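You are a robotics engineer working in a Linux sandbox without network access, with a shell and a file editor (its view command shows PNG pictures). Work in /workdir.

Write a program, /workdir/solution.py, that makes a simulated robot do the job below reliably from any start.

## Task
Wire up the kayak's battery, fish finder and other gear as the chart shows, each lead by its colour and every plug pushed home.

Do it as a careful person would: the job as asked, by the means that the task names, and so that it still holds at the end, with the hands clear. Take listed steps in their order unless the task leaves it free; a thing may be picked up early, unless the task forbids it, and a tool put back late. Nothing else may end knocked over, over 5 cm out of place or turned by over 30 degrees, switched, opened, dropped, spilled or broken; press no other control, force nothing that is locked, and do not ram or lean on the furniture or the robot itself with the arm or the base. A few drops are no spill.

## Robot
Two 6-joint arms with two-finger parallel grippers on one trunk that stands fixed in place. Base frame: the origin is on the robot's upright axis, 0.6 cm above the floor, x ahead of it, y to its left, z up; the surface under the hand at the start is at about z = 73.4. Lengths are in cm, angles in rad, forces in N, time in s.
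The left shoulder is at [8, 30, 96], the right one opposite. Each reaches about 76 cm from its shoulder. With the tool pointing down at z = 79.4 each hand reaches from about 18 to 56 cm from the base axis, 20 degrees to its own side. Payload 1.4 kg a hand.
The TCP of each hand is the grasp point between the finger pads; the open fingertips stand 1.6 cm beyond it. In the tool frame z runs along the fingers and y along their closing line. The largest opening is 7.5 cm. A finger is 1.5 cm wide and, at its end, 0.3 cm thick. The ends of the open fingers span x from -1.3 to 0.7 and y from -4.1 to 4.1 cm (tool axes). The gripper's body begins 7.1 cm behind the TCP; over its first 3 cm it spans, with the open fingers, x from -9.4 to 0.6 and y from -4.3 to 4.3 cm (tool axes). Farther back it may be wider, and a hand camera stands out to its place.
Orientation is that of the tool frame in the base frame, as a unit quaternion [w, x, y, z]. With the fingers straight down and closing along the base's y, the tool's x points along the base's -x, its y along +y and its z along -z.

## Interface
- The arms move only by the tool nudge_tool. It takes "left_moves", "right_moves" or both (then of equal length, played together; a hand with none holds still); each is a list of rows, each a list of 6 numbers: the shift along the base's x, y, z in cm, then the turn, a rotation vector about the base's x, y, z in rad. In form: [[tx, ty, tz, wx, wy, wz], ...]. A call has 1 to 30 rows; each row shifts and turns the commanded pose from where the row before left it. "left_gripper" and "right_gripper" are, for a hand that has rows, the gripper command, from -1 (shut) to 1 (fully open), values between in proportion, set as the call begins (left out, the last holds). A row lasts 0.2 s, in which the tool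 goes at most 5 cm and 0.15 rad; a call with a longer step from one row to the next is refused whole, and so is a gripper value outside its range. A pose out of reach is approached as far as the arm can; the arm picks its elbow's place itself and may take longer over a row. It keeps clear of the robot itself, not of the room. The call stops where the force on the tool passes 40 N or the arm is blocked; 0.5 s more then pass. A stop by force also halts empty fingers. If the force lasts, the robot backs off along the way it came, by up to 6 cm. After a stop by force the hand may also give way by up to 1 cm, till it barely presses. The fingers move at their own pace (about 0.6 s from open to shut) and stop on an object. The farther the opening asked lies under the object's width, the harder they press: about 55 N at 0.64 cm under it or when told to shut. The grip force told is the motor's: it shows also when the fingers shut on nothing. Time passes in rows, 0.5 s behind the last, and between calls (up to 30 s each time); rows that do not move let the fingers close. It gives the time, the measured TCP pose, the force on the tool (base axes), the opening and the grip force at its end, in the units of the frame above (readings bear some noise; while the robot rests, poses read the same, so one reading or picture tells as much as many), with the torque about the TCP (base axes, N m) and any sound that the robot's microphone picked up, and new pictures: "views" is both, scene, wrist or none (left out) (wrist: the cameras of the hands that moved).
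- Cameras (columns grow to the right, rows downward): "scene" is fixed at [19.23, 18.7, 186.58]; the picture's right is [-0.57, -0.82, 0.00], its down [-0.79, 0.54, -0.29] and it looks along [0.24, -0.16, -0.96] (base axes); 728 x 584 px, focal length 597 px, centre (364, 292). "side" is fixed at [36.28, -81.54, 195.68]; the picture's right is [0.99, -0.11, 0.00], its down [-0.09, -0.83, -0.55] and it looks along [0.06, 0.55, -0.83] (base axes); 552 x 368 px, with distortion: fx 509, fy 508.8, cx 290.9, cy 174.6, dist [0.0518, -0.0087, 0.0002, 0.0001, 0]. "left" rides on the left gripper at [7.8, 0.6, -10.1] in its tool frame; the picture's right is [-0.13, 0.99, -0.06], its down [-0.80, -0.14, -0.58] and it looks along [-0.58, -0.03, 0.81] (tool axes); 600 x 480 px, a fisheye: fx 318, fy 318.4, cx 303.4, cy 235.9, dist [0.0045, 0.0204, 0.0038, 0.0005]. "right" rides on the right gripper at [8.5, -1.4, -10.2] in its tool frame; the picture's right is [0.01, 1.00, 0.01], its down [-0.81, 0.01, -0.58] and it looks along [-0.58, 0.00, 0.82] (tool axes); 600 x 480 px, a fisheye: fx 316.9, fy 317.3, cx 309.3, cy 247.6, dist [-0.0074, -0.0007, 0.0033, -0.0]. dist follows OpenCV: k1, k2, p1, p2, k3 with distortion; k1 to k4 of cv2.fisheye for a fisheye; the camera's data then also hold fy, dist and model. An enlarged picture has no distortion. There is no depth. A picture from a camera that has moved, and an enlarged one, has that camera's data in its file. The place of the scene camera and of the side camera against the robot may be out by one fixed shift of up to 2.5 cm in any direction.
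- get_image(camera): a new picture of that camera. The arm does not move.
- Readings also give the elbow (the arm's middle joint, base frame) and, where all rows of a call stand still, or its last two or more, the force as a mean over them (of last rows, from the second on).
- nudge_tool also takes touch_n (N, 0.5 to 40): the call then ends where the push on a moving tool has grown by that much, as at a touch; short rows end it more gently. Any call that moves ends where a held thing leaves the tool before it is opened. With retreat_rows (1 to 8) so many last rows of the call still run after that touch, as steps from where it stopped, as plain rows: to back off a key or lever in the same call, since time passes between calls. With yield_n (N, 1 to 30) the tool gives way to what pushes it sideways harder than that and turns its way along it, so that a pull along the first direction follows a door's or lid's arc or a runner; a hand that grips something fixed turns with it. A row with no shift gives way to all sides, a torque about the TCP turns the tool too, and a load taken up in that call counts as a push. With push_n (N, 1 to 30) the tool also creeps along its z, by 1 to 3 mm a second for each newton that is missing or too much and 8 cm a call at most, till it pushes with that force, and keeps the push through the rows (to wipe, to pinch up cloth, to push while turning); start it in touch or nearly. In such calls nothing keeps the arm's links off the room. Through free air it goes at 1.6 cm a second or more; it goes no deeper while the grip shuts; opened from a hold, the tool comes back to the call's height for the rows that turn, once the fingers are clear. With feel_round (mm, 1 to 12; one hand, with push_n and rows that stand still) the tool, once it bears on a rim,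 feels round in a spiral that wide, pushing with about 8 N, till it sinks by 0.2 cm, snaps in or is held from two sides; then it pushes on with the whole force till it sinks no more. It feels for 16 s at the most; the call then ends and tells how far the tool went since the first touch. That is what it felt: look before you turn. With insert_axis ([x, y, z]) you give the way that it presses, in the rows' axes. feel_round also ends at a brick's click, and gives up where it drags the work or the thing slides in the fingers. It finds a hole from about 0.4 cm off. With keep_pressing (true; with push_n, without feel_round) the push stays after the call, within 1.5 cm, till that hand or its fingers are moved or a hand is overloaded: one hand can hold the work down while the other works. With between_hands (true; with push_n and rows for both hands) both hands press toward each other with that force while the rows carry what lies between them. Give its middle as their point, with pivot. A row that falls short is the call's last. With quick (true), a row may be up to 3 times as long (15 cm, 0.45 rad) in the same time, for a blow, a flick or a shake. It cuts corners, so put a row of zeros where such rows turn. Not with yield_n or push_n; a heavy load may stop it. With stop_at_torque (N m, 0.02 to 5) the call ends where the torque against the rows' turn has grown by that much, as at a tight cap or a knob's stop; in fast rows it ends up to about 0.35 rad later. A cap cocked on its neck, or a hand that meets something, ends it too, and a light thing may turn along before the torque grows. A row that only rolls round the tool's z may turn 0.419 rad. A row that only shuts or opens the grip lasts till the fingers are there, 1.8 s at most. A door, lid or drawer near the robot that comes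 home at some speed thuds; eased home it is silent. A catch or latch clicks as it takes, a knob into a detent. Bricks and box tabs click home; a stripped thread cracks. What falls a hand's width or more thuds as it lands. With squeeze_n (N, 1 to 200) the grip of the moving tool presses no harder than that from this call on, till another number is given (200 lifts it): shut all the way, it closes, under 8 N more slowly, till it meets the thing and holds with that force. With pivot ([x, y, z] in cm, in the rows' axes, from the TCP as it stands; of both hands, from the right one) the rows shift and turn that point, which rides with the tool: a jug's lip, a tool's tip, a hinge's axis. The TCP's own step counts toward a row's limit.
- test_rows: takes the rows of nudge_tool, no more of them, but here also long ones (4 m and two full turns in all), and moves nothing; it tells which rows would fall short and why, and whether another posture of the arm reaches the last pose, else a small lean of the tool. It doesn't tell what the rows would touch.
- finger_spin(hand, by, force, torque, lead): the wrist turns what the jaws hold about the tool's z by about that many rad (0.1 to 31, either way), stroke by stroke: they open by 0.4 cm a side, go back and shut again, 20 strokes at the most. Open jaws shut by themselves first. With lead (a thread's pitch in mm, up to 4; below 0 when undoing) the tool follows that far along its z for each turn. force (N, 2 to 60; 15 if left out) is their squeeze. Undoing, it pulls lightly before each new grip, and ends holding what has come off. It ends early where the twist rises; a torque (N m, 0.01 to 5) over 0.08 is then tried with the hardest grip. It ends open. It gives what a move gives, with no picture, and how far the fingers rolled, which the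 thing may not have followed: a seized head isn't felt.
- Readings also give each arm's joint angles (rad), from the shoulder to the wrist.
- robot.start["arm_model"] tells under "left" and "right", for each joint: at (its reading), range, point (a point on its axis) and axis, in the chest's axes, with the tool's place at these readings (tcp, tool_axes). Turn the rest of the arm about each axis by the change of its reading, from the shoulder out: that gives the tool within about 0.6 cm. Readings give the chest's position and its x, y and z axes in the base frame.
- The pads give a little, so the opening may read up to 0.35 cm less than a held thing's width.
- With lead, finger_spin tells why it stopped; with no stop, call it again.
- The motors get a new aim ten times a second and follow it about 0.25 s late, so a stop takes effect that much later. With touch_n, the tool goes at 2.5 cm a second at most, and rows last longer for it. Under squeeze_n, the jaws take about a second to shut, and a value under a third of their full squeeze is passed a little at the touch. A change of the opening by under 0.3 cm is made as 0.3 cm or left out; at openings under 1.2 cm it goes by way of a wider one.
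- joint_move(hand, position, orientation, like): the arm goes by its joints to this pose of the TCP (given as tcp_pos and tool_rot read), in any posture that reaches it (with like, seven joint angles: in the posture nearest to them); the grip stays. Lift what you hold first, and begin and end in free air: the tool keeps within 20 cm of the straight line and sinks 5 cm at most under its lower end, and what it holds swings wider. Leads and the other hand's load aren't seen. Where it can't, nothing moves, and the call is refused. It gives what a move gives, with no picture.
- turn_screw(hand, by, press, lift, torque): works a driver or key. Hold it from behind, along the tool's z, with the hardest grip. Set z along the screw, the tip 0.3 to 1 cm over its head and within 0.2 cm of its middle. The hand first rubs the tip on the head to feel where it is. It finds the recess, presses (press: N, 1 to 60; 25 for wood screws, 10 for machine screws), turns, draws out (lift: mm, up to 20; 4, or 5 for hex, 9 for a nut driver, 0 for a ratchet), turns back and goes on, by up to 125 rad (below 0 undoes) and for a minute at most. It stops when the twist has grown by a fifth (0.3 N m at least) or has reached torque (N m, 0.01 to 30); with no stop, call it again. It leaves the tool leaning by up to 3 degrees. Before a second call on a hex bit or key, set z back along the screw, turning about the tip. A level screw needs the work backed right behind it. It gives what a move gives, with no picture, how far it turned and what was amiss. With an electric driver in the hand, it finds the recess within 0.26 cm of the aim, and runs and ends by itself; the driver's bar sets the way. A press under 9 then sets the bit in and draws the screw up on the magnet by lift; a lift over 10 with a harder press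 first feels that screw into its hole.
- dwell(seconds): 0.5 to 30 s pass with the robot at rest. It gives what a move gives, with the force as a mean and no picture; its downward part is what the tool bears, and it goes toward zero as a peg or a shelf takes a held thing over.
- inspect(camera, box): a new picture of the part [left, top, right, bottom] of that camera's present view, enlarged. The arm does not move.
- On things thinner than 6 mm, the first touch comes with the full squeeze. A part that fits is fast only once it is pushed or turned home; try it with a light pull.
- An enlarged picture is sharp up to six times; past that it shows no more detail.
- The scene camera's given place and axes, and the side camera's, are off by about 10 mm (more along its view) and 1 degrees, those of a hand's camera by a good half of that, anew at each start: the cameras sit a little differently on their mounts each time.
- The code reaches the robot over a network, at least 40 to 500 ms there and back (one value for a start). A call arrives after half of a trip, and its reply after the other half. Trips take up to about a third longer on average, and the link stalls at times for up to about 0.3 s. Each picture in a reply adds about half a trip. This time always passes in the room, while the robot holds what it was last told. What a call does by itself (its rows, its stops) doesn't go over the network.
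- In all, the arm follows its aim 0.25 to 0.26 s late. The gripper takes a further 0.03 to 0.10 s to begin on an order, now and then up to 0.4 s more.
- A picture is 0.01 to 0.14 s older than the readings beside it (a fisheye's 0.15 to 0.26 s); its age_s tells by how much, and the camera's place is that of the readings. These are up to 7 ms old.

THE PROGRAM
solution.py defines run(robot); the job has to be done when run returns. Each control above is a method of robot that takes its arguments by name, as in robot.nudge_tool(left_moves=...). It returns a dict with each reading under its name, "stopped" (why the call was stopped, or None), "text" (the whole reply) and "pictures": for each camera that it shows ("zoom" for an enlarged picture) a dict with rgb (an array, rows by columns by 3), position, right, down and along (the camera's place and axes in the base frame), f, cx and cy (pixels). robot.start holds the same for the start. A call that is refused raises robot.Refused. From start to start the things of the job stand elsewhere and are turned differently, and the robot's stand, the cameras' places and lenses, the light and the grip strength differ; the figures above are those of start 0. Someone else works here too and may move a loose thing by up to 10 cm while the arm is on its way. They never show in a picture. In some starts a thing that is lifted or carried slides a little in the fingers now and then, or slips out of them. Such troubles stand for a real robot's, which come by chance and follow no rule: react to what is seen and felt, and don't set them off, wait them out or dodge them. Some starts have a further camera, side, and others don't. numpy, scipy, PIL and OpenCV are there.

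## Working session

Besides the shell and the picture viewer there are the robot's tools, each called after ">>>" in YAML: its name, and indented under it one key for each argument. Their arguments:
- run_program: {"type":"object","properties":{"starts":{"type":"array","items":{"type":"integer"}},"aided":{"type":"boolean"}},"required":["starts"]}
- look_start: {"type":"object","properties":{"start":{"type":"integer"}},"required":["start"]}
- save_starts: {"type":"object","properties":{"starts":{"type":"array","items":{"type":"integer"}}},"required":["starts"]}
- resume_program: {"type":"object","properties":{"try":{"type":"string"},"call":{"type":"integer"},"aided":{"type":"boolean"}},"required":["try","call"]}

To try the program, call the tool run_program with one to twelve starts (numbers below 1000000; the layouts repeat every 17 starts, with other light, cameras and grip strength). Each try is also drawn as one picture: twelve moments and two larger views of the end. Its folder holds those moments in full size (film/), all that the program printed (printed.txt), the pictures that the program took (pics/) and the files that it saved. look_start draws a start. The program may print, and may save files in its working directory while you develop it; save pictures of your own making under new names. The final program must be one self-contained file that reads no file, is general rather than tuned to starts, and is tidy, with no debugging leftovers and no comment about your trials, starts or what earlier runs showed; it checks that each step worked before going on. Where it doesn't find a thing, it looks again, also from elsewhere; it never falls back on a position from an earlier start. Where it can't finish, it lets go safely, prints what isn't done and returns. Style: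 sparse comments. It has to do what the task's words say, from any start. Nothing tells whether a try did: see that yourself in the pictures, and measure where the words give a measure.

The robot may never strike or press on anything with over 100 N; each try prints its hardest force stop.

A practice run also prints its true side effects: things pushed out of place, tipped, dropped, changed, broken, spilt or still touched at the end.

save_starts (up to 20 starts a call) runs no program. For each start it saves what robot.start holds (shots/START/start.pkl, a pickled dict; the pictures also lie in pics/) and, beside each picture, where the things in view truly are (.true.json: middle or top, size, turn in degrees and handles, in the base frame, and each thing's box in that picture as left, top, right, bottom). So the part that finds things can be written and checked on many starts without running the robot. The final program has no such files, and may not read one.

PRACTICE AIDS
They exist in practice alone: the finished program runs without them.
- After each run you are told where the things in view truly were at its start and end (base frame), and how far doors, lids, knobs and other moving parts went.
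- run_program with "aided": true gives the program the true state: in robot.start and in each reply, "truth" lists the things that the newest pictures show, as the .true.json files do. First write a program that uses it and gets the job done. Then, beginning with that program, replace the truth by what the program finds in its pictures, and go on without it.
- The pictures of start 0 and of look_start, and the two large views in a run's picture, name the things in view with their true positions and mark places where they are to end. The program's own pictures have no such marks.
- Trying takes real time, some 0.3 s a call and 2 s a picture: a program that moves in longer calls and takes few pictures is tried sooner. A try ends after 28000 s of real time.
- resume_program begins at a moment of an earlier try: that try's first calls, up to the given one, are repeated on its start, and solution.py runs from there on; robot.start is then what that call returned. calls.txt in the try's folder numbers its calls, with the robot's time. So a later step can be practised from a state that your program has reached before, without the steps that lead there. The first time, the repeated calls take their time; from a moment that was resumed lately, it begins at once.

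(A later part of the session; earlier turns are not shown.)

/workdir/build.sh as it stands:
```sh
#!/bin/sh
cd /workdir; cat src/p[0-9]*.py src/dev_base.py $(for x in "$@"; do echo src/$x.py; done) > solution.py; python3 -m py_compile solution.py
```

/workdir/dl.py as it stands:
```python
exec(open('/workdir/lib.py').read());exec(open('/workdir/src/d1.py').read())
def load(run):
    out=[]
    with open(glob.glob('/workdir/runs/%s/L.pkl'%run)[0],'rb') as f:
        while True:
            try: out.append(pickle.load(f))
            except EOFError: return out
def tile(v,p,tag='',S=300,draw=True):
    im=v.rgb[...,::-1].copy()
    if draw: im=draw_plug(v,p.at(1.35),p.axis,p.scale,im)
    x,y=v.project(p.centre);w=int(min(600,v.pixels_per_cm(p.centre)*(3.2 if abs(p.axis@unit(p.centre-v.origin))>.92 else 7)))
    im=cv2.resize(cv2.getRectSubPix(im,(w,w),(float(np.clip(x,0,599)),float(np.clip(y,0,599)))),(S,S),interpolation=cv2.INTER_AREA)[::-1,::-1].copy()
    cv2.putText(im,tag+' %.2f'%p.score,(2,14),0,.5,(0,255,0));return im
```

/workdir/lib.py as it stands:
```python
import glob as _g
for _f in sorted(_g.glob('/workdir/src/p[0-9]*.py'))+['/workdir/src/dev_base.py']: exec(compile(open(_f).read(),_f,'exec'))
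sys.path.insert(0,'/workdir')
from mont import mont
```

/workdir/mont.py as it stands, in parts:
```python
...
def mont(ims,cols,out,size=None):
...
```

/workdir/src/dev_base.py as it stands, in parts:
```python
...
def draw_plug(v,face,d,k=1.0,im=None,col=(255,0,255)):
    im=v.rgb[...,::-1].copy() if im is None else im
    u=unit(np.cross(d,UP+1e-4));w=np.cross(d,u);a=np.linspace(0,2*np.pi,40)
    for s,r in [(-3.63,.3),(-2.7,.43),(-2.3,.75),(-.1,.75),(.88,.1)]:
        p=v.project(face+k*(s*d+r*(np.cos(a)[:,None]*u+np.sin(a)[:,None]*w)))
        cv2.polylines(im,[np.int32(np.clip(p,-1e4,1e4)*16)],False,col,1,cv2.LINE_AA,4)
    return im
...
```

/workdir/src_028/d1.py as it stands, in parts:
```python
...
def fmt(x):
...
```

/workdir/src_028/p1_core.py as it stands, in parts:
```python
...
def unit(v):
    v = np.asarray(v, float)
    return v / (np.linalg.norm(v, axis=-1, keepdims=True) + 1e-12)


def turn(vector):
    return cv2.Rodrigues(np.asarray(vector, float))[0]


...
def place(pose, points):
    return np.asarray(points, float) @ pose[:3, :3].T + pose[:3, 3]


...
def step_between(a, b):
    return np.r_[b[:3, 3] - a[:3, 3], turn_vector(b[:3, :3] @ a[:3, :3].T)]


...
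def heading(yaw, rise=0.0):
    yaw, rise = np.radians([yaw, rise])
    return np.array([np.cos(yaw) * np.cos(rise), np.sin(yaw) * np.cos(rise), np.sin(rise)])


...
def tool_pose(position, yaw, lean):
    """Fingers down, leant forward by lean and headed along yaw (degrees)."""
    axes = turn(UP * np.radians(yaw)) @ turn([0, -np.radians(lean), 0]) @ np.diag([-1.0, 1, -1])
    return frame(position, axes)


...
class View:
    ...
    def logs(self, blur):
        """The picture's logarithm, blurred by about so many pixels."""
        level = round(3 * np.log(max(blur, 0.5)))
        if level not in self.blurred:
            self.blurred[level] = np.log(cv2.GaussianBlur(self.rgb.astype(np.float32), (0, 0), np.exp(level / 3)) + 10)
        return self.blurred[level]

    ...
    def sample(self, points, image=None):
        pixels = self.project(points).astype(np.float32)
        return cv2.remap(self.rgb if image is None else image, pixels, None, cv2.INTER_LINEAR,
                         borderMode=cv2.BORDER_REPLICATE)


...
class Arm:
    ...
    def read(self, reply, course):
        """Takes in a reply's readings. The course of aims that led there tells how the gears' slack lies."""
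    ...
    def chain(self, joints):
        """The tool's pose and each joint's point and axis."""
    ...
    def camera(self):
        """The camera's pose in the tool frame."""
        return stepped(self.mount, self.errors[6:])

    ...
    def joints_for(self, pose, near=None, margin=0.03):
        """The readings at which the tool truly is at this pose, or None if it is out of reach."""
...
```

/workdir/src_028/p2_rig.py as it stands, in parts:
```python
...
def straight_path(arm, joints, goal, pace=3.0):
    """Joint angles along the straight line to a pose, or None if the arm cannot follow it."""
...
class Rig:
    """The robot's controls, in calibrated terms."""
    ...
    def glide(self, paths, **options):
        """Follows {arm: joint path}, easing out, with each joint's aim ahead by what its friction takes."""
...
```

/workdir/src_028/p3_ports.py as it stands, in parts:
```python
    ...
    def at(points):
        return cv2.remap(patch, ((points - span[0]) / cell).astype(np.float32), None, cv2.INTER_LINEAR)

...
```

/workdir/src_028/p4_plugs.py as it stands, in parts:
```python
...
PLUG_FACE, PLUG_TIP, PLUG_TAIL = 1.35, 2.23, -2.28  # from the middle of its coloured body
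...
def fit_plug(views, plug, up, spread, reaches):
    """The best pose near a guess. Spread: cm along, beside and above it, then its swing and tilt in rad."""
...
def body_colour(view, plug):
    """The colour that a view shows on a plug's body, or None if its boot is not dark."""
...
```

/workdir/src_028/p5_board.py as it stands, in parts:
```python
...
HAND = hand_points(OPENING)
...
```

View /workdir/tmp/v.png

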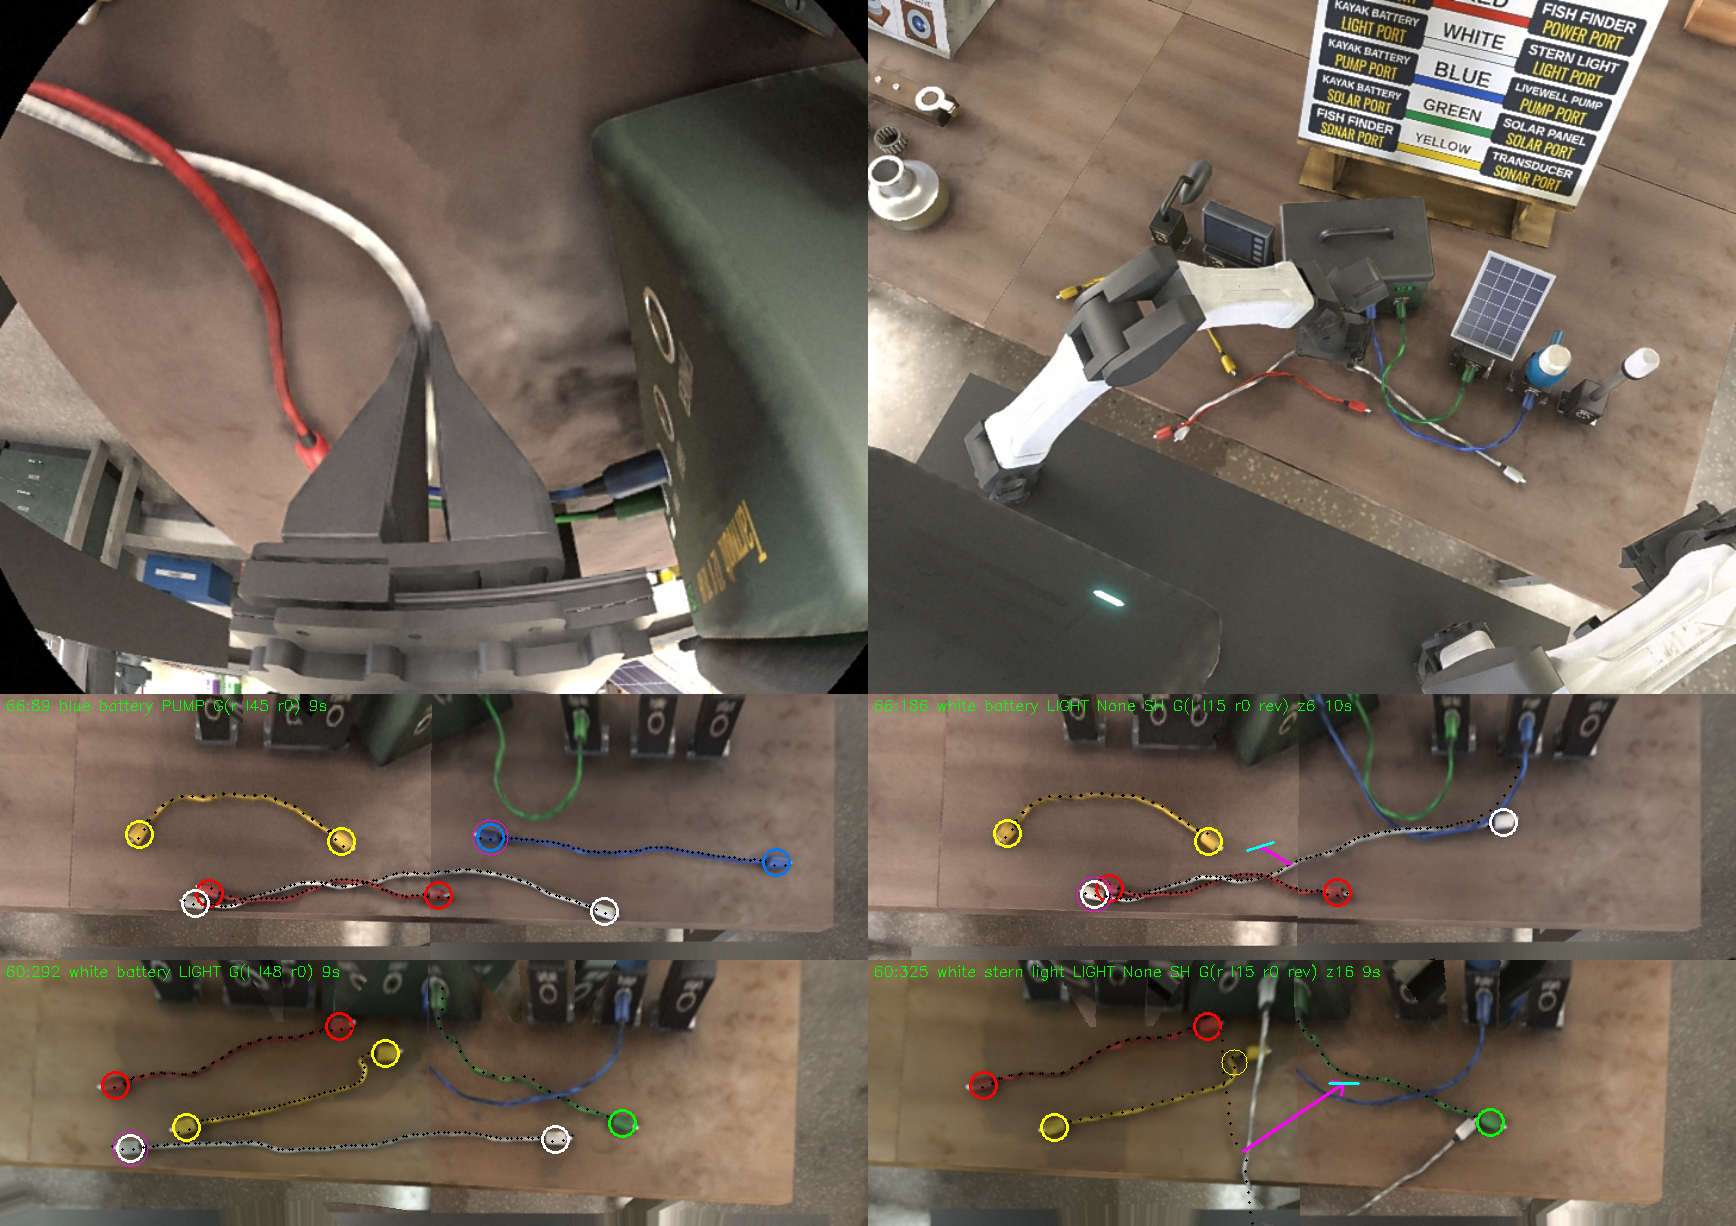

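```bash
cd /workdir
cat src/p2*.py | sed -n 1,125p; sed -n 1,262p src/p4*.py
```

```text
# ---------------------------------------------------------------- moving and looking

def straight_path(arm, joints, goal, pace=3.0):
    """Joint angles along the straight line to a pose, or None if the arm cannot follow it."""
    start = arm.pose_at(joints)
    step = step_between(start, goal)
    count = max(1, int(np.ceil(max(norm(step[:3]) / pace, norm(step[3:]) / 0.12))))
    path = []
    for k in range(1, count + 1):
        following = arm.joints_for(stepped(start, step * k / count), joints, margin=0.01)
        if following is None or np.abs(following - joints).max() > 0.45:
            return None
        joints = following
        path.append(joints)
    return path


def joint_path(arm, joints, goal):
    step = step_between(arm.chain(joints)[0], arm.chain(goal)[0])
    count = max(1, int(np.ceil(max(np.abs(goal - joints).max() / 0.1, norm(step[:3]) / 2.5))))
    return list(np.linspace(joints, goal, count + 1)[1:])


def rows_between(arm, joints, goal):
    """Joint angles up to a goal, each within one row's step of the last."""
    step = step_between(arm.chain(joints)[0], arm.chain(goal)[0])
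    if norm(step[:3]) < 4.8 and norm(step[3:]) < 0.145:
        return [goal]
    middle = (joints + goal) / 2
    return rows_between(arm, joints, middle) + rows_between(arm, middle, goal)


class Rig:
    """The robot's controls, in calibrated terms."""

    def __init__(self, robot):
        self.robot = robot
        self.arms = [Arm(robot.start, 'left'), Arm(robot.start, 'right')]
        self.sounds = ''

    def other(self, arm):
        return self.arms[arm is self.arms[0]]

    def follow(self, paths, opening=None, **options):
        """Plays {arm: joint path}. Gives the last reply; its 'stopped' tells if a path was cut short."""
        courses = {arm: [arm.aim] for arm in paths}
        for arm, course in courses.items():
            for joints in paths[arm]:
                course += rows_between(arm, course[-1], joints.clip(*arm.limits))
            if opening is not None:
                options[arm.name + '_gripper'] = float(np.clip(opening / 3.75 - 1, -1, 1))
        length = max(len(course) for course in courses.values())
        for course in courses.values():
            course += course[-1:] * (length - len(course))
        for first in range(0, length - 1, 30):
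            parts = {arm: course[first:first + 31] for arm, course in courses.items()}
            for arm, part in parts.items():
                poses = [arm.chain(joints)[0] for joints in part]
                options[arm.name + '_moves'] = [step_between(a, b).tolist() for a, b in zip(poses, poses[1:])]
            try:
                reply = dict(self.robot.nudge_tool(**options))
            except self.robot.Refused as refusal:
                raise Trouble(f'a move was refused: {refusal}')
            self.sounds += reply['text'].partition('heard:')[2].partition('\n')[0]
            if 'short' in reply['text'] and not reply['stopped']:
                reply['stopped'] = 'it fell short'
            for arm, part in parts.items():
                arm.read(reply, part)
                arm.aim = arm.joints + arm.droop if reply['stopped'] else part[-1]
                arm.aim_known &= not reply['stopped']
            if reply['stopped']:
                break
        return reply

    def glide(self, paths, **options):
        """Follows {arm: joint path}, easing out, with each joint's aim ahead by what its friction takes."""
        courses, endings = {}, {}
        for arm, path in paths.items():
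            before = path[-2] if len(path) > 1 else arm.joints
            path = [arm.joints] + path[:-1] + [before + (path[-1] - before) * part for part in (0.5, 0.8, 0.95, 1)]
            ways = np.tanh(np.diff(path, axis=0) / 0.001)
            ways[-4:] = np.tanh((path[-1] - before) / 0.001)
            courses[arm], endings[arm] = path[1:] + arm.droop + JOINT_PLAY * ways, (before, ways[-1])
        reply = self.follow(courses, **options)
        if reply['stopped']:
            raise Trouble('an arm was stopped: ' + reply['stopped'])
        for arm, (before, way) in endings.items():
            if not arm.aim_known:
                arm.aim, arm.aim_known = arm.joints + arm.droop + JOINT_PLAY * way, True
            lag, moved = arm.aim - arm.joints, arm.joints - before
            arm.droop = np.where(moved * way > 0.001, lag - JOINT_PLAY * np.sign(moved),
                                 arm.droop.clip(lag - JOINT_PLAY, lag + JOINT_PLAY)).clip(-0.03, 0.03)
        return reply

    def line(self, arm, goal, pace=3.0, **options):
        path = straight_path(arm, arm.joints, goal, pace)
        if path is None:
            raise Trouble('a pose is out of reach')
        return self.glide({arm: path}, **options)

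    def heard(self, sound):
        """Whether a sound was heard since this was last asked."""
        sounds, self.sounds = self.sounds, ''
        return sound in sounds

    def grip(self, arm, opening):
        return self.follow({arm: [arm.aim] * 3}, opening)

    def look(self, arm):
        return View(self.robot.get_image(camera=arm.name)['pictures'][arm.name], arm)

    def lens(self, arm):
        """A hand's camera as it stands now, without a new picture."""
        view = View(self.robot.start['pictures'][arm.name])
        view.pose = arm.camera_at(arm.joints)
        return view

    def zoom(self, arm, point, radius):
        """An enlarged picture round a point."""
        lens = self.lens(arm)
        half = np.clip(radius * lens.pixels_per_cm(point), 45, lens.size[1] / 2)
        middle = np.clip(lens.project(point), half, lens.size - half)
        box = [int(round(v)) for v in np.r_[middle - half, middle + half]]
        return View(self.robot.inspect(camera=arm.name, box=box)['pictures']['zoom'], arm)
# ---------------------------------------------------------------- plugs

PLUG_FACE, PLUG_TIP, PLUG_TAIL = 1.35, 2.23, -2.28  # from the middle of its coloured body
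PIN = PLUG_TIP - PLUG_FACE
COLOURS = ['red', 'white', 'blue', 'green', 'yellow']
TRACE_STEP = 0.75


class Plug:
    """A plug: the middle of its body, and its axis towards the pin."""
    radius = 0.75

    def __init__(self, colour, centre, axis, scale, score=0.0):
        self.colour, self.centre, self.axis, self.scale, self.score = colour, centre, unit(axis), scale, score

    def at(self, along):
        return self.centre + np.multiply.outer(along, self.axis) * self.scale

    def moved(self, pose):
        return type(self)(self.colour, place(pose, self.centre), pose[:3, :3] @ self.axis, self.scale, self.score)


class Stretch(Plug):
    """A short stretch of a lead's cable, which can be taken like a plug."""
    radius = 0.24


def tint(logs, colour):
    r, g, b = np.moveaxis(logs, -1, 0)
    if colour == 'red':
        return r - np.maximum(g, b) - 0.3 * np.maximum(g - b, 0)
    if colour == 'yellow':
        return np.minimum(r, g) - b - np.maximum(g - r, 0)
    if colour == 'green':
        return 1.5 * (g - np.maximum(r, b))
    if colour == 'blue':
        return 1.5 * (b - np.maximum(r, g))
    return 1.5 * logs.min(-1) - 0.7 * logs.max(-1) - 3.6


def plug_edges(facing):
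    """Edge samples of a plug whose axis has this cosine to the line of sight.

    Columns: along the axis, sideways, bulge; the outward normal, sideways and ahead; 1 on the boot, 0 on the body.
    """
    def arc(along, radius, bulge, outward, boot, count):
        t = (np.arange(count) + 0.5) * np.pi / count
        normal = unit(np.c_[abs(facing) * np.cos(t) * bulge, np.sin(t)]) * outward
        return np.c_[np.full(count, along), radius * np.cos(t), radius * np.sin(t) * bulge, normal, np.full(count, boot)]

    def flanks(ends, radii, boot, count):
        return [[along, radius * way, 0, way, 0, boot] for way in (1, -1)
                for along, radius in np.linspace([ends[0], radii[0]], [ends[1], radii[1]], count)]

    end_on = abs(facing) > 0.88
    behind = 1 if facing > 0 else -1
    edges = [flanks((-0.85, 1.15), (0.75, 0.75), 0, 3 if end_on else 7),
             arc(*((1.25, 0.75) if abs(facing) > 0.7 else (1.35, 0.65)), 1, 1, 0, 12 if end_on else 8),
             arc(*((-0.95, 0.75) if end_on else (-1.35, 0.56)), -1, -1, 0, 8 if end_on else 4),
             flanks((-2.15, -1.6), (0.32, 0.4), 1, 2 if end_on else 3),
             arc(-1.35, 0.43, behind, 1, 1, 10 if end_on else 5),
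             arc(-2.28, 0.24, behind, -1, 1, 6 if end_on else 3)]
    return np.concatenate(edges)


def plug_scores(view, plug, centres, axes, reach):
    """How well each trial pose's edges show in a view, 0 to 1, comparing the picture reach cm to either side."""
    edges = plug_edges(np.mean(axes @ unit(plug.centre - view.origin)))
    sight = unit(centres - view.origin)[:, None]
    axes = axes[:, None]
    side = unit(np.cross(axes, sight))
    ahead = np.cross(sight, side)
    bulge = np.cross(axes, side) * np.sign(np.sum(axes * sight, -1, keepdims=True))
    points = centres[:, None] + (edges[:, :1] * axes + edges[:, 1:2] * side + edges[:, 2:3] * bulge) * plug.scale
    outward = (edges[:, 3:4] * side + edges[:, 4:5] * ahead) * reach
    logs = view.logs(reach * view.pixels_per_cm(plug.centre) * 0.7)
    inner, outer = view.sample(points - outward, logs), view.sample(points + outward, logs)
    boot = edges[:, 5] > 0
    rise = np.where(boot, outer.max(-1) - inner.max(-1), tint(inner, plug.colour) - tint(outer, plug.colour))
    marks = 0.75 * np.tanh(rise / np.where(boot, 0.5, 0.3)) + 0.25 * np.tanh(norm(inner - outer) / 0.4)
    body, tail = marks[:, ~boot].mean(1), marks[:, boot].mean(1)
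    return 0.45 * body + 0.25 * tail + 0.3 * np.minimum(body, tail)


def fit_plug(views, plug, up, spread, reaches):
    """The best pose near a guess. Spread: cm along, beside and above it, then its swing and tilt in rad."""
    side = unit(np.cross(up, plug.axis))
    basis = np.array([plug.axis, side, np.cross(plug.axis, side)])
    noise = np.random.default_rng(0)
    best, shape = np.zeros(5), np.eye(5)
    for reach in np.repeat(reaches, 3):
        trials = best + noise.standard_normal((400, 5)) @ np.linalg.cholesky(shape).T
        trials[0] = best
        changes = trials * spread
        centres, axes = plug.centre + changes[:, :3] @ basis, unit(plug.axis + changes[:, 3:] @ basis[1:])
        scores = np.array([plug_scores(view, plug, centres, axes, reach) for view in views])
        order = np.argsort(0.004 * np.sum(trials ** 2, 1) - scores.sum(0))
        best, shape = trials[order[0]], 1.5 * np.cov(trials[order[:30]].T) + 1e-4 * np.eye(5)
    return Plug(plug.colour, centres[order[0]], axes[order[0]], plug.scale, scores[:, order[0]].min())


def fit_held(views, held):
    """A plug between the fingers, in the tool frame, from its collar and its nose as they show from behind."""
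    side = np.array([0, 1.0, 0])
    top = np.cross(held.axis, side)
    rises, asides = np.linspace(-0.8, 0.8, 81), np.linspace(-0.24, 0.24, 25)
    shifts = rises[:, None, None] * top + (asides[:, None] - held.centre[1]) * side
    rear = front = 0
    for view in views:
        tool = view.arm.pose_at(view.joints)
        logs = view.logs(0.015 * view.pixels_per_cm(place(tool, held.centre)))

        def rim(along, radius, angles):
            spokes = (np.outer(np.sin(angles), side) + np.outer(np.cos(angles), top)) * held.scale
            return [view.sample(place(tool, held.at(along) + shifts.reshape(-1, 1, 3) + spokes * (radius + d)),
                                logs).reshape(*shifts.shape[:2], -1, 3) for d in (-0.04, 0.04)]

        boot, collar = rim(-1.35, 0.43, np.linspace(-1.7, 1.7, 28))
        edge, shoulder = rim(-1.35, 0.56, np.linspace(-1.7, 1.7, 28))
        nose, beyond = rim(1.25, 0.75, np.linspace(-0.55, 0.55, 16) - 0.15 * view.arm.camera[1, 3])
        rear += np.mean(np.tanh((collar.max(-1) - boot.max(-1)) / 0.4) + 0.6 * np.tanh(norm(edge - shoulder) / 0.4)
                        - np.tanh(norm(edge - collar) / 0.3), -1) / len(views)
        front += np.mean(0.6 * np.tanh(norm(nose - beyond) / 0.5)
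                         + 0.5 * np.tanh((tint(nose, held.colour) - tint(beyond, held.colour)) / 0.25), -1) / len(views)
    unlikely = (0.7 * rises[:, None] ** 2 + 1.3 * (rises[:, None] - rises) ** 2)[..., None] + 3 * asides ** 2
    i, j, k = np.unravel_index(np.argmax(rear[:, None] + front - unlikely), unlikely.shape)
    tail, nose = held.at(-PLUG_FACE) + shifts[i, k], held.at(PLUG_FACE) + shifts[j, k]
    return Plug(held.colour, (tail + nose) / 2, nose - tail, held.scale, rear[i, k])


def body_colour(view, plug):
    """The colour that a view shows on a plug's body, or None if its boot is not dark."""
    side = unit(np.cross(plug.axis, plug.centre - view.origin))
    spots = plug.at(np.linspace(-0.5, 1.1, 7))[:, None] + np.linspace(-0.4, 0.4, 5)[:, None] * side
    body = np.median(view.sample(spots, view.logs(0.6)), (0, 1))
    boot = view.sample(plug.at(np.linspace(-2.2, -1.4, 7))[None], view.logs(0.6)).max(-1).min()
    if body.max() - boot < 0.15:
        return None
    strengths = {colour: tint(body, colour) for colour in ('red', 'green', 'blue')}
    strengths.update(yellow=tint(body, 'yellow') - 0.15, white=0.25)
    return max(strengths, key=strengths.get)


def level_grid(centre, half, cell):
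    """Points on a level, as a picture from above."""
    xs, ys = (np.arange(-h, h, cell) for h in half)
    return centre + np.stack(np.broadcast_arrays(xs[:, None], ys, 0.0), -1)


def spot_plugs(view, colour, grid, free, scale):
    """Plugs of a colour that lie on the free part of a level grid, best first."""
    cell = grid[0, 1, 1] - grid[0, 0, 1]
    strength = tint(view.sample(grid, view.logs(cell * view.pixels_per_cm(grid.mean((0, 1))) / 2)), colour)

    def opened(width):
        return cv2.morphologyEx(strength, cv2.MORPH_OPEN,
                                cv2.getStructuringElement(cv2.MORPH_ELLIPSE, (int(width / cell) | 1,) * 2))

    blobs = cv2.GaussianBlur(opened(0.9) - opened(3.2), (0, 0), 0.45 / cell)
    peaks = (blobs == cv2.dilate(blobs, np.ones((int(1.5 / cell),) * 2))) & (blobs > 0.06) & free & view.shows(grid, 6)
    headings = np.array([heading(yaw) for yaw in range(0, 360, 10)])
    found = []
    for centre in grid[peaks][np.argsort(-blobs[peaks])[:16]]:
        axes = np.tile(headings, (3, 1))
        centres = centre + axes * np.repeat([-0.3, 0, 0.3], len(headings))[:, None]
        scores = plug_scores(view, Plug(colour, centre, UP, scale), centres, axes, 0.25)
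        if scores.max() > 0.27:
            guess = Plug(colour, centres[scores.argmax()], axes[scores.argmax()], scale)
            plug = fit_plug([view], guess, UP, [0.3, 0.3, 0.05, 0.2, 0.05], [0.2])
            if plug.score > 0.48 and body_colour(view, plug) == colour:
                found.append(plug)
    return sorted(found, key=lambda plug: -plug.score)


class Clutter:
    """Where views show leads on a level grid."""

    def __init__(self, views, grid):
        self.grid, self.cell = grid, grid[0, 1, 1] - grid[0, 0, 1]
        self.strength = {colour: np.zeros(grid.shape[:2], np.float32) for colour in COLOURS}
        self.distances = {}
        ranges = np.array([norm(grid - view.origin) + 999 * ~view.shows(grid) for view in views])
        for view, near in zip(views, ranges < np.minimum(ranges.min(0) + 12, 999)):
            logs = view.sample(grid, view.logs(0.06 * view.pixels_per_cm(grid.mean((0, 1)))))
            for colour, strength in self.strength.items():
                seen = tint(logs, colour)
                if colour == 'white':
                    seen = np.minimum(seen - self.usual(seen), 0.1 + 3 * (logs.mean(-1) - self.usual(logs.mean(-1))))
                else:
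                    seen -= self.usual(seen).clip(-0.1 * (colour == 'blue'))
                np.maximum(strength, seen * near, out=strength)
        coloured = np.max([self.strength[colour] for colour in COLOURS if colour != 'white'], 0)
        self.strength['white'] -= (cv2.dilate(coloured, np.ones((int(0.3 / self.cell) | 1,) * 2)) - 0.2).clip(0)

    def usual(self, image):
        low = np.median(image) - 2
        return cv2.medianBlur(((image - low) * 64 + 0.5).clip(0, 255).astype(np.uint8), int(6 / self.cell) | 1) / 64 + low

    def at(self, image, points):
        cells = (points - self.grid[0, 0])[..., :2] / self.cell
        return ndimage.map_coordinates(image, np.moveaxis(cells, -1, 0), order=1)

    def mask(self, colours):
        strengths = np.array([self.strength[colour] for colour in COLOURS])
        mask = (strengths.max(0) > 0.24) & np.isin(COLOURS, colours)[strengths.argmax(0)]
        _, labels, stats, _ = cv2.connectedComponentsWithStats(mask.astype(np.uint8))
        return mask & (norm(stats[:, [cv2.CC_STAT_WIDTH, cv2.CC_STAT_HEIGHT]]) * self.cell > 2.5)[labels]

    def room(self, points, colour):
        """Each point's distance from the leads of the other colours."""
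        if colour not in self.distances:
            free = ~self.mask([other for other in COLOURS if other != colour])
            self.distances[colour] = cv2.distanceTransform(free.astype(np.uint8), cv2.DIST_L2, 5).clip(0, 999) * self.cell
        return self.at(self.distances[colour], points)

    def cable_marks(self, colour, points, ahead):
        left, middle, right = (self.at(self.strength[colour], points + np.cross(UP, ahead) * aside)
                               for aside in (0.55, 0, -0.55))
        ridge = middle - 0.7 * np.maximum(left, right) - 0.3 * np.minimum(left, right)
        return np.tanh(ridge / 0.22).clip(0) + 0.2 * middle.clip(0, 1)

    def fit_stretch(self, stretch):
        """The stretch of cable that lies nearest a guess."""
        aside, swing = (values.reshape(-1, 1) for values in np.mgrid[-1.8:1.8:73j, -0.5:0.5:11j])
        side = np.cross(UP, stretch.axis)
        centres, axes = stretch.centre + aside * side, unit(stretch.axis + swing * side)
        scores = np.mean([self.cable_marks(stretch.colour, centres + axes * along + side * off, axes)
                          for along in np.linspace(-1, 1, 7) for off in (-0.15, 0.15)], 0)
        best = np.argmax(scores - 0.04 * aside[:, 0] ** 2)
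        return Stretch(stretch.colour, centres[best], axes[best], stretch.scale, scores[best])

    def trace(self, colour, start, direction):
        """The course of a cable from a point on, in steps of TRACE_STEP."""
        points = start + np.outer(np.linspace(-0.4, 0.4, 5), unit(np.cross(UP, direction)))
        paths, angles = points[:, None], np.full(5, np.radians(yaw_of(direction)))
        scores, peaks, best, course = np.zeros(5), np.zeros(5), 0, paths[2]
        bends = np.array([-0.5, -0.28, -0.12, 0, 0.12, 0.28, 0.5])
        while len(paths) and paths.shape[1] < 110:
            angles = (angles[:, None] + bends).ravel()
            parents = np.repeat(np.arange(len(paths)), len(bends))
            ahead = np.c_[np.cos(angles), np.sin(angles), 0 * angles]
            points = paths[parents, -1] + ahead * TRACE_STEP
            scores = (scores[:, None] - bends ** 2).ravel() + self.cable_marks(colour, points, ahead) - 0.55
            peaks = np.maximum(peaks[parents], scores)
            order = np.argsort(-scores)[:500]
            cells = np.round(np.c_[points[:, :2], angles][order] / 0.2)
            order = order[np.sort(np.unique(cells, axis=0, return_index=True)[1])][:120]
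            order = order[scores[order] > np.maximum(peaks[order], best - 2) - 3.8]
            paths = np.concatenate([paths[parents[order]], points[order, None]], 1)
            angles, scores, peaks = angles[order], scores[order], peaks[order]
            if len(scores) and scores[0] > best:
                best, course = scores[0], paths[0]
        return course

    def longest(self, colour, where):
        """The longest course of a cable that shows on a part of the grid."""
        points = self.grid[self.mask([colour]) & where]
        course = max((self.trace(colour, point, heading(yaw)) for point in points[::len(points) // 8 + 1]
                      for yaw in range(0, 180, 45)), key=len, default=points)
        return self.trace(colour, course[-1], course[-4] - course[-1]) if len(course) > 4 else course
```

```bash
cd /workdir && cat > src/e13.py <<'E'
def run(robot):
    rig=Rig(robot);rng=np.random.default_rng(1);out=[]
    rig.glide({rig.arms[0]:straight_path(rig.arms[0],rig.arms[0].joints,tool_pose([24,50,99],50,10))})
    arm=rig.arms[1]
    for n in range(700):
        y,yaw,lean,z=rng.uniform(-48,22),rng.uniform(-180,180),rng.choice([48,48,42,15,0,35,60]),rng.choice([75.5,75.5,81,86])
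        roll=rng.choice([0,0,-15,15])
        def P(x):
            p=tool_pose([x,y,z],yaw,lean);p[:3,:3]=turn(heading(yaw)*np.radians(roll))@p[:3,:3];return p
        q=arm.joints_for(P(40))
        if q is None: continue
        qs=list(np.linspace(arm.aim,q,9))
        for x in np.arange(39,18,-1):
            q=arm.joints_for(P(x),q)
            if q is None or np.abs(q-qs[-1]).max()>.5: break
            qs.append(q)
        if len(qs)<12: continue
        ps=[arm.chain(q)[0] for q in qs]
        try: r=robot.test_rows(right_moves=[step_between(a,b).tolist() for a,b in zip(ps,ps[1:])])
        except robot.Refused as e: print(e);continue
        out.append((y,yaw,lean,z,qs,r['text']))
    pickle.dump((arm,out),open('B.pkl','wb'))
E
./build.sh e13; cat > tmp/g.py <<'E'
exec(open('dl.py').read())
ims=[]
for run,cs in (('028_start60',(172,173,174,175,179,180,181,182)),('028_start59',(173,174))):
  for r in load(run):
    if r[0]=='fit' and r[1] in cs:
        v=r[2][0];f=r[-1];print(r[1],fmt(r[3]),fmt(f),body_colour(v,f),fit_plug(*r[2:7]).score)
        side = unit(np.cross(f.axis, f.centre - v.origin));spots = f.at(np.linspace(-0.5, 1.1, 7))[:, None] + np.linspace(-0.4, 0.4, 5)[:, None] * side
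        print(np.median(v.sample(spots, v.logs(0.6)), (0, 1)),v.sample(f.at(np.linspace(-2.2, -1.4, 7))[None], v.logs(0.6)).max(-1).min())
        ims.append(cv2.resize(draw_plug(v,f.at(PLUG_FACE),f.axis,f.scale),(400,400)))
mont(ims[::2],4,'tmp/lk.png')
E
python3 tmp/g.py
```

```text
174 w[28.  29.5 74.8] y70 r-1 s0.76 w[27.7 29.3 74.6] y71 r-2 s0.44 white 0.4293600249578614
[5.12 5.15 5.03] 4.0241156
```

>>> run_program:
  starts: [60]
  aided: true

```text
start 60: the program ran to its end; ended at 65 s after 376 calls; force stops 0; side effects: none; picture: runs/030_start60/film.png
truly, at the start (base frame, cm): white lead middle [28.5, 12.4, 74.0]; white plug middle [27.4, 42.6, 74.4], turned 6.0 degrees; white plug middle [29.6, -17.7, 74.4], turned 13.0 degrees; blue lead middle [32.2, -17.2, 74.0]; blue plug middle [36.2, 3.0, 74.4], turned -10.0 degrees; blue plug middle [27.3, -37.3, 74.4], turned 157.0 degrees; yellow lead middle [34.7, 19.3, 74.4]; yellow plug middle [30.4, 35.0, 74.5], turned -164.0 degrees; yellow plug middle [41.0, 6.5, 74.5], turned 5.0 degrees; green lead middle [40.5, -32.1, 74.0]; green plug middle [35.0, -18.0, 74.4], turned -171.0 degrees; green plug middle [52.3, -42.4, 74.5], turned 144.0 degrees; red lead middle [40.8, 29.3, 74.0]; red plug middle [36.5, 45.2, 74.4], turned -165.0 degrees; red plug middle [45.0, 13.2, 74.4], turned 23.0 degrees; kayak battery middle [53.5, 4.3, 82.8], turned -93.0 degrees
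truly, at the end (base frame, cm): white lead middle [28.5, 12.4, 74.0]; white plug middle [27.4, 42.6, 74.4], turned 6.0 degrees; white plug middle [29.6, -17.7, 74.4], turned 13.0 degrees; blue lead middle [32.2, -17.2, 74.0]; blue plug middle [36.2, 3.0, 74.4], turned -10.0 degrees; blue plug middle [27.3, -37.3, 74.4], turned 157.0 degrees; yellow lead middle [34.7, 19.3, 74.4]; yellow plug middle [30.4, 35.0, 74.5], turned -164.0 degrees; yellow plug middle [41.0, 6.5, 74.5], turned 5.0 degrees; green lead middle [40.5, -32.1, 74.0]; green plug middle [35.0, -18.0, 74.4], turned -171.0 degrees; green plug middle [52.3, -42.4, 74.5], turned 144.0 degrees; red lead middle [40.8, 29.3, 74.0]; red plug middle [36.5, 45.2, 74.4], turned -165.0 degrees; red plug middle [45.0, 13.2, 74.4], turned 23.0 degrees; winch drum middle [42.7, 76.4, 78.4], turned -89.0 degrees
```

```bash
cd /workdir && cat > tmp/b.py <<'E'
exec(open('dl.py').read())
import re,collections
arm,out=pickle.load(open('runs/030_start60/B.pkl','rb'))
print([o[5][:400] for o in out if 'body' in o[5]][:2])
C=collections.Counter();S=[]
for y,yaw,lean,z,qs,t in out:
    m=re.search(r'row (\d+):? ?\(?([^;]*)',t)
    C[m[2][:40] if m else t[:30]]+=1
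print(C.most_common(8))
E
python3 tmp/b.py; grep -n -A6 "^\[169\] LOOK" runs/028_start60/printed.txt | cut -c1-200; grep -n -B1 "not where it was seen" runs/028_start60/printed.txt | head -5; sed -n 125,190p src/p2*.py
```

```text
["right hand would fall short: row 24, 25, 26 (row 24: the arm would meet the robot's body; short by 1.0 cm and 0.0 rad; no clear posture reaches the last pose from here)", "right hand would fall short: row 23, 24, 25, 26, 27, 28, 29 (row 23: the arm would meet the robot's body; short by 1.1 cm and 0.0 rad; no clear posture reaches the last pose from here; it does with the tool turned by [-0.209, 0.314, -0.367] rad about the base axes)"]
[('every row is in reach', 90), (', 29 (row 28: the arm would meet the rob', 45), (', 27, 28, 29 (row 26: the arm would meet', 30), ("row 29: the arm would meet the robot's b", 24), (', 26, 27, 28, 29 (row 25: the arm would ', 23), (', 28, 29 (row 27: the arm would meet the', 21), (', 18, 19, 20, 21, 22, 23, 24, 25, 26, 27', 18), (', 24, 25, 26, 27, 28, 29 (row 23: the ar', 17)]
88:[169] LOOK cpu69
89-   ends (r[44.7 13.4 74.3] y-76 r1 s0.68 n44 r[36.3 45.3 74.3] y103 r-2 s0.62 n39)
90-   ends (w[27.4 43.3 74.3] y91 r2 s0.81 n99 w[ 28.9 -17.4  74.3] y110 r0 s0.72 n16)
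91-   ends (b[ 27.8 -37.2  74.2] y-86 r0 s0.77 n55 b[35.9  3.3 74.3] y79 r1 s0.73 n56)
92-   ends (g[ 31.8 -27.3  74.3] y-108 r1 s0.74 n41)
93-   ends (y[30.3 35.2 74.3] y105 r-0 s0.73 n37 y[40.8  6.7 74.3] y-84 r-2 s0.72 n44)
94-[173] examine L g[ 31.8 -27.3  74.3] y-108 r1 s0.74 !!
94-[173] examine L g[ 31.8 -27.3  74.3] y-108 r1 s0.74 !!
95:Looking again, as the green lead is not where it was seen.
--
102-[180] examine L g[ 31.7 -27.3  74.3] y-111 r3 s0.78 !!
103:Looking again, as the green lead is not where it was seen.
        return View(self.robot.inspect(camera=arm.name, box=box)['pictures']['zoom'], arm)


class Thrust:
    """A straight push with a point of the tool, from a pose at which that point about touches."""

    def __init__(self, rig, arm, pose, point, direction):
        self.rig, self.arm, self.pose, self.point, self.direction = rig, arm, pose, point, direction
        self.joints, deeper = (arm.joints_for(shifted(pose, direction * depth), arm.joints, -0.1) for depth in (0, 1))
        if self.joints is None or deeper is None:
            raise Trouble('a push is out of reach')
        self.advance = deeper - self.joints
        self.torques, self.strength = arm.loading(self.joints, point, direction)
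        self.force = self.depth = 0

    def miss(self):
        """Where the point is, from where it is at the pose."""
        pose = self.arm.pose_at(self.arm.joints - JOINT_FLEX * self.torques * self.force)
        return place(pose, self.point) - place(self.pose, self.point)

    def move(self, depth, pace):
        self.force, self.depth = 0, depth
        self.rig.line(self.arm, shifted(self.pose, self.direction * depth), pace)

    def press(self, forces):
        """The joints are springs: each aim lies as far beyond its place as its share of the push needs."""
        rest = self.joints + self.advance * self.depth + self.arm.droop + JOINT_PLAY * np.tanh(self.advance / 0.003)
        aims = rest + np.outer(forces, self.torques * (1 / JOINT_STIFFNESS + JOINT_FLEX))
        self.force = 0 if self.rig.follow({self.arm: list(aims)})['stopped'] else forces[-1]
        self.depth = self.miss() @ self.direction

    def touch(self):
        """Brings the point to bear lightly. A gap that a push closes makes it rise, so it then starts from nearer."""
        contact = 0
        self.move(-1.3, 0.7)
        for _ in range(3):
            self.move(contact - 0.6, 0.45)
            self.move(contact, 0.3)
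            if norm(self.miss()) > 1.1:
                return False
            self.press([1.5, 3, 3, 3])
            contact = self.depth
            if abs(self.miss()[2]) < 0.14:
                break
        return True

    def drive(self, most):
        """Pushes harder and harder until something snaps, then eases off. Gives how far the point went in."""
        first = self.depth
        for force in np.unique(np.minimum([9, 13, 16, 19, 22, 25, 28, 31, 35], min(most, self.strength))):
            self.press([(self.force + force) / 2] + [force] * 3)
            astray = norm(self.miss() - self.direction * self.depth) > 0.8 or self.depth > first + 1.3
            if astray or not self.force or 'snap' in self.rig.sounds:
                break
        gain = 0 if astray else self.depth - first
        self.press([self.force * 0.6, self.force * 0.3, 0])
        return gain

    def withdraw(self):
        """Draws back and tells whether the point came along. If it is held fast, the arm relaxes again."""
        depth = self.depth
        self.move(depth - 1.5, 0.5)
        free = self.miss() @ self.direction < depth - 0.6
        self.move(-2.4 if free else depth, 0.6)
        return free
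```

```bash
cd /workdir && cat dl.py; cat > tmp/g.py <<'E'
exec(open('dl.py').read())
import re
ims=[]
for d in sorted(glob.glob('runs/028*')):
  run=d[5:];cs=[int(x) for x in re.findall(r'\[(\d+)\] examine . \w\[.*!!\nLooking again, as the \w+ lead is not',open(d+'/printed.txt').read())]
  if not cs: continue
  R=[r for r in load(run) if r[0]=='fit' and r[1] in cs];print(run,cs,len(R))
  for r in R:
        v=r[2][0];f=r[-1];print(r[1],fmt(r[3]),fmt(f),body_colour(v,f),end=' ')
        side = unit(np.cross(f.axis, f.centre - v.origin));spots = f.at(np.linspace(-0.5, 1.1, 7))[:, None] + np.linspace(-0.4, 0.4, 5)[:, None] * side
        print(np.median(v.sample(spots, v.logs(0.6)), (0, 1)),v.sample(f.at(np.linspace(-2.2, -1.4, 7))[None], v.logs(0.6)).max(-1).min())
        ims.append(cv2.resize(draw_plug(v,f.at(PLUG_FACE),f.axis,f.scale),(400,400)))
mont(ims,4,'tmp/lk.png')
E
python3 tmp/g.py
```

```text
exec(open('/workdir/lib.py').read());exec(open('/workdir/src/d1.py').read())
def load(run):
    out=[]
    with open(glob.glob('/workdir/runs/%s/L.pkl'%run)[0],'rb') as f:
        while True:
            try: out.append(pickle.load(f))
            except EOFError: return out
def tile(v,p,tag='',S=300,draw=True):
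    im=v.rgb[...,::-1].copy()
    if draw: im=draw_plug(v,p.at(1.35),p.axis,p.scale,im)
    x,y=v.project(p.centre);w=int(min(600,v.pixels_per_cm(p.centre)*(3.2 if abs(p.axis@unit(p.centre-v.origin))>.92 else 7)))
    im=cv2.resize(cv2.getRectSubPix(im,(w,w),(float(np.clip(x,0,599)),float(np.clip(y,0,599)))),(S,S),interpolation=cv2.INTER_AREA)[::-1,::-1].copy()
    cv2.putText(im,tag+' %.2f'%p.score,(2,14),0,.5,(0,255,0));return im
028_start59 [171] 0
028_start60 [173, 180, 1408] 0
028_start61 [255] 0Traceback (most recent call last):
  File "/workdir/tmp/g.py", line 13, in <module>
    mont(ims,4,'tmp/lk.png')
    ~~~~^^^^^^^^^^^^^^^^^^^^
  File "/workdir/mont.py", line 5, in mont
    h=max(i.shape[0] for i in ims);w=max(i.shape[1] for i in ims)
ValueError: max() iterable argument is empty
```

```bash
cd /workdir && sed -i "s/and r\[1\] in cs\]/and any(0<r[1]-c<5 for c in cs)]/" tmp/g.py && python3 tmp/g.py && cat > tmp/b.py <<'E'
exec(open('dl.py').read())
import re,collections
arm,out=pickle.load(open('runs/030_start60/B.pkl','rb'))
S=[]
for y,yaw,lean,z,qs,t in out:
    m=re.search(r"\(row (\d+): the arm would meet the robot's body; short by ([\d.]+)",t)
    if m and int(m[1])>8:
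        k=int(m[1]);f=min(1,float(m[2]));S.append((y,yaw,lean,z,48-k+f,qs[k]*(1-f)+qs[k-1]*f))
print(len(S))
import matplotlib;matplotlib.use('Agg');import matplotlib.pyplot as plt
fig,ax=plt.subplots(2,3,figsize=(17,9))
for y,yaw,lean,z,x,q in S:
    pose,piv,_=arm.chain(q);wrist=place(pose,[-4.4,0,-16.6]);camera = place(pose, np.linspace(arm.camera[:3, 3], [0, 0, -14], 4)[:3])
    parts=[(place(pose,HAND),0),(camera,1.3),(wrist+np.outer([0,4,7],unit(piv[4]-wrist)),3.6),(np.linspace(piv[3],piv[2],9)[:4],4.8)]
    c=[(p[p[:,0].argmin()]-[r,0,0],i) for i,(p,r) in enumerate(parts)];p,i=min(c,key=lambda c:c[0][0])
    ax[0,0].plot(p[1],p[0],'rgbk'[i]+'.');ax[0,1].plot(p[0],p[2],'rgbk'[i]+'.');ax[0,2].plot(p[1],p[2],'rgbk'[i]+'.')
    ax[1,0].plot(y,x,'rgbk'[i]+'.');ax[1,1].plot(yaw,x,'rgbk'[i]+'.');ax[1,2].plot(q[1],q[2],'rgbk'[i]+'.')
plt.tight_layout();plt.savefig('tmp/v.png',dpi=80)
pickle.dump(S,open('tmp/S.pkl','wb'))
E
python3 tmp/b.py
```

```text
028_start59 [171] 1
174 w[28.  29.5 74.8] y70 r-1 s0.76 w[27.7 29.3 74.6] y71 r-2 s0.44 white [5.12 5.15 5.03] 4.0241156
028_start60 [173, 180, 1408] 6
176 g[ 31.8 -27.3  74.3] y-108 r1 s0.74 g[ 31.8 -26.9  74.2] y-102 r3 s0.51 green [4.67 5.23 4.81] 4.0227566
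176 g[ 31.8 -26.8  74.3] y-107 r-1 s0.75 g[ 31.7 -26.8  74.3] y-103 r2 s0.49 green [4.67 5.22 4.79] 4.0416074
183 g[ 31.7 -27.3  74.3] y-111 r3 s0.78 g[ 31.8 -27.1  74.1] y-102 r3 s0.51 green [4.68 5.23 4.81] 3.9981916
183 g[ 31.8 -26.9  74.3] y-106 r-1 s0.75 g[ 31.7 -26.8  74.4] y-101 r3 s0.52 green [4.67 5.23 4.82] 3.95654
1411 w[32.4 10.5 74.3] y-102 r-0 s0.71 w[32.2 10.8 74.6] y-96 r7 s0.38 white [5.52 5.53 5.47] 4.4823256
1411 w[32.4 10.8 74.3] y-92 r1 s0.64 w[32.2 10.8 74.7] y-95 r5 s0.38 white [5.52 5.53 5.47] 4.478028
028_start61 [255] 2
257 b[ 48.2 -30.9  74.7] y-60 r1 s0.63 b[ 48.4 -31.1  74.6] y-55 r8 s0.50 blue [4.73 5.   5.47] 4.028738
257 b[ 48.3 -31.1  74.7] y-64 r0 s0.76 b[ 48.4 -31.1  74.6] y-56 r10 s0.50 blue [4.73 5.01 5.47] 4.0228205
285Traceback (most recent call last):
  File "/workdir/tmp/b.py", line 10, in <module>
    import matplotlib;matplotlib.use('Agg');import matplotlib.pyplot as plt
    ^^^^^^^^^^^^^^^^^
ModuleNotFoundError: No module named 'matplotlib'
```

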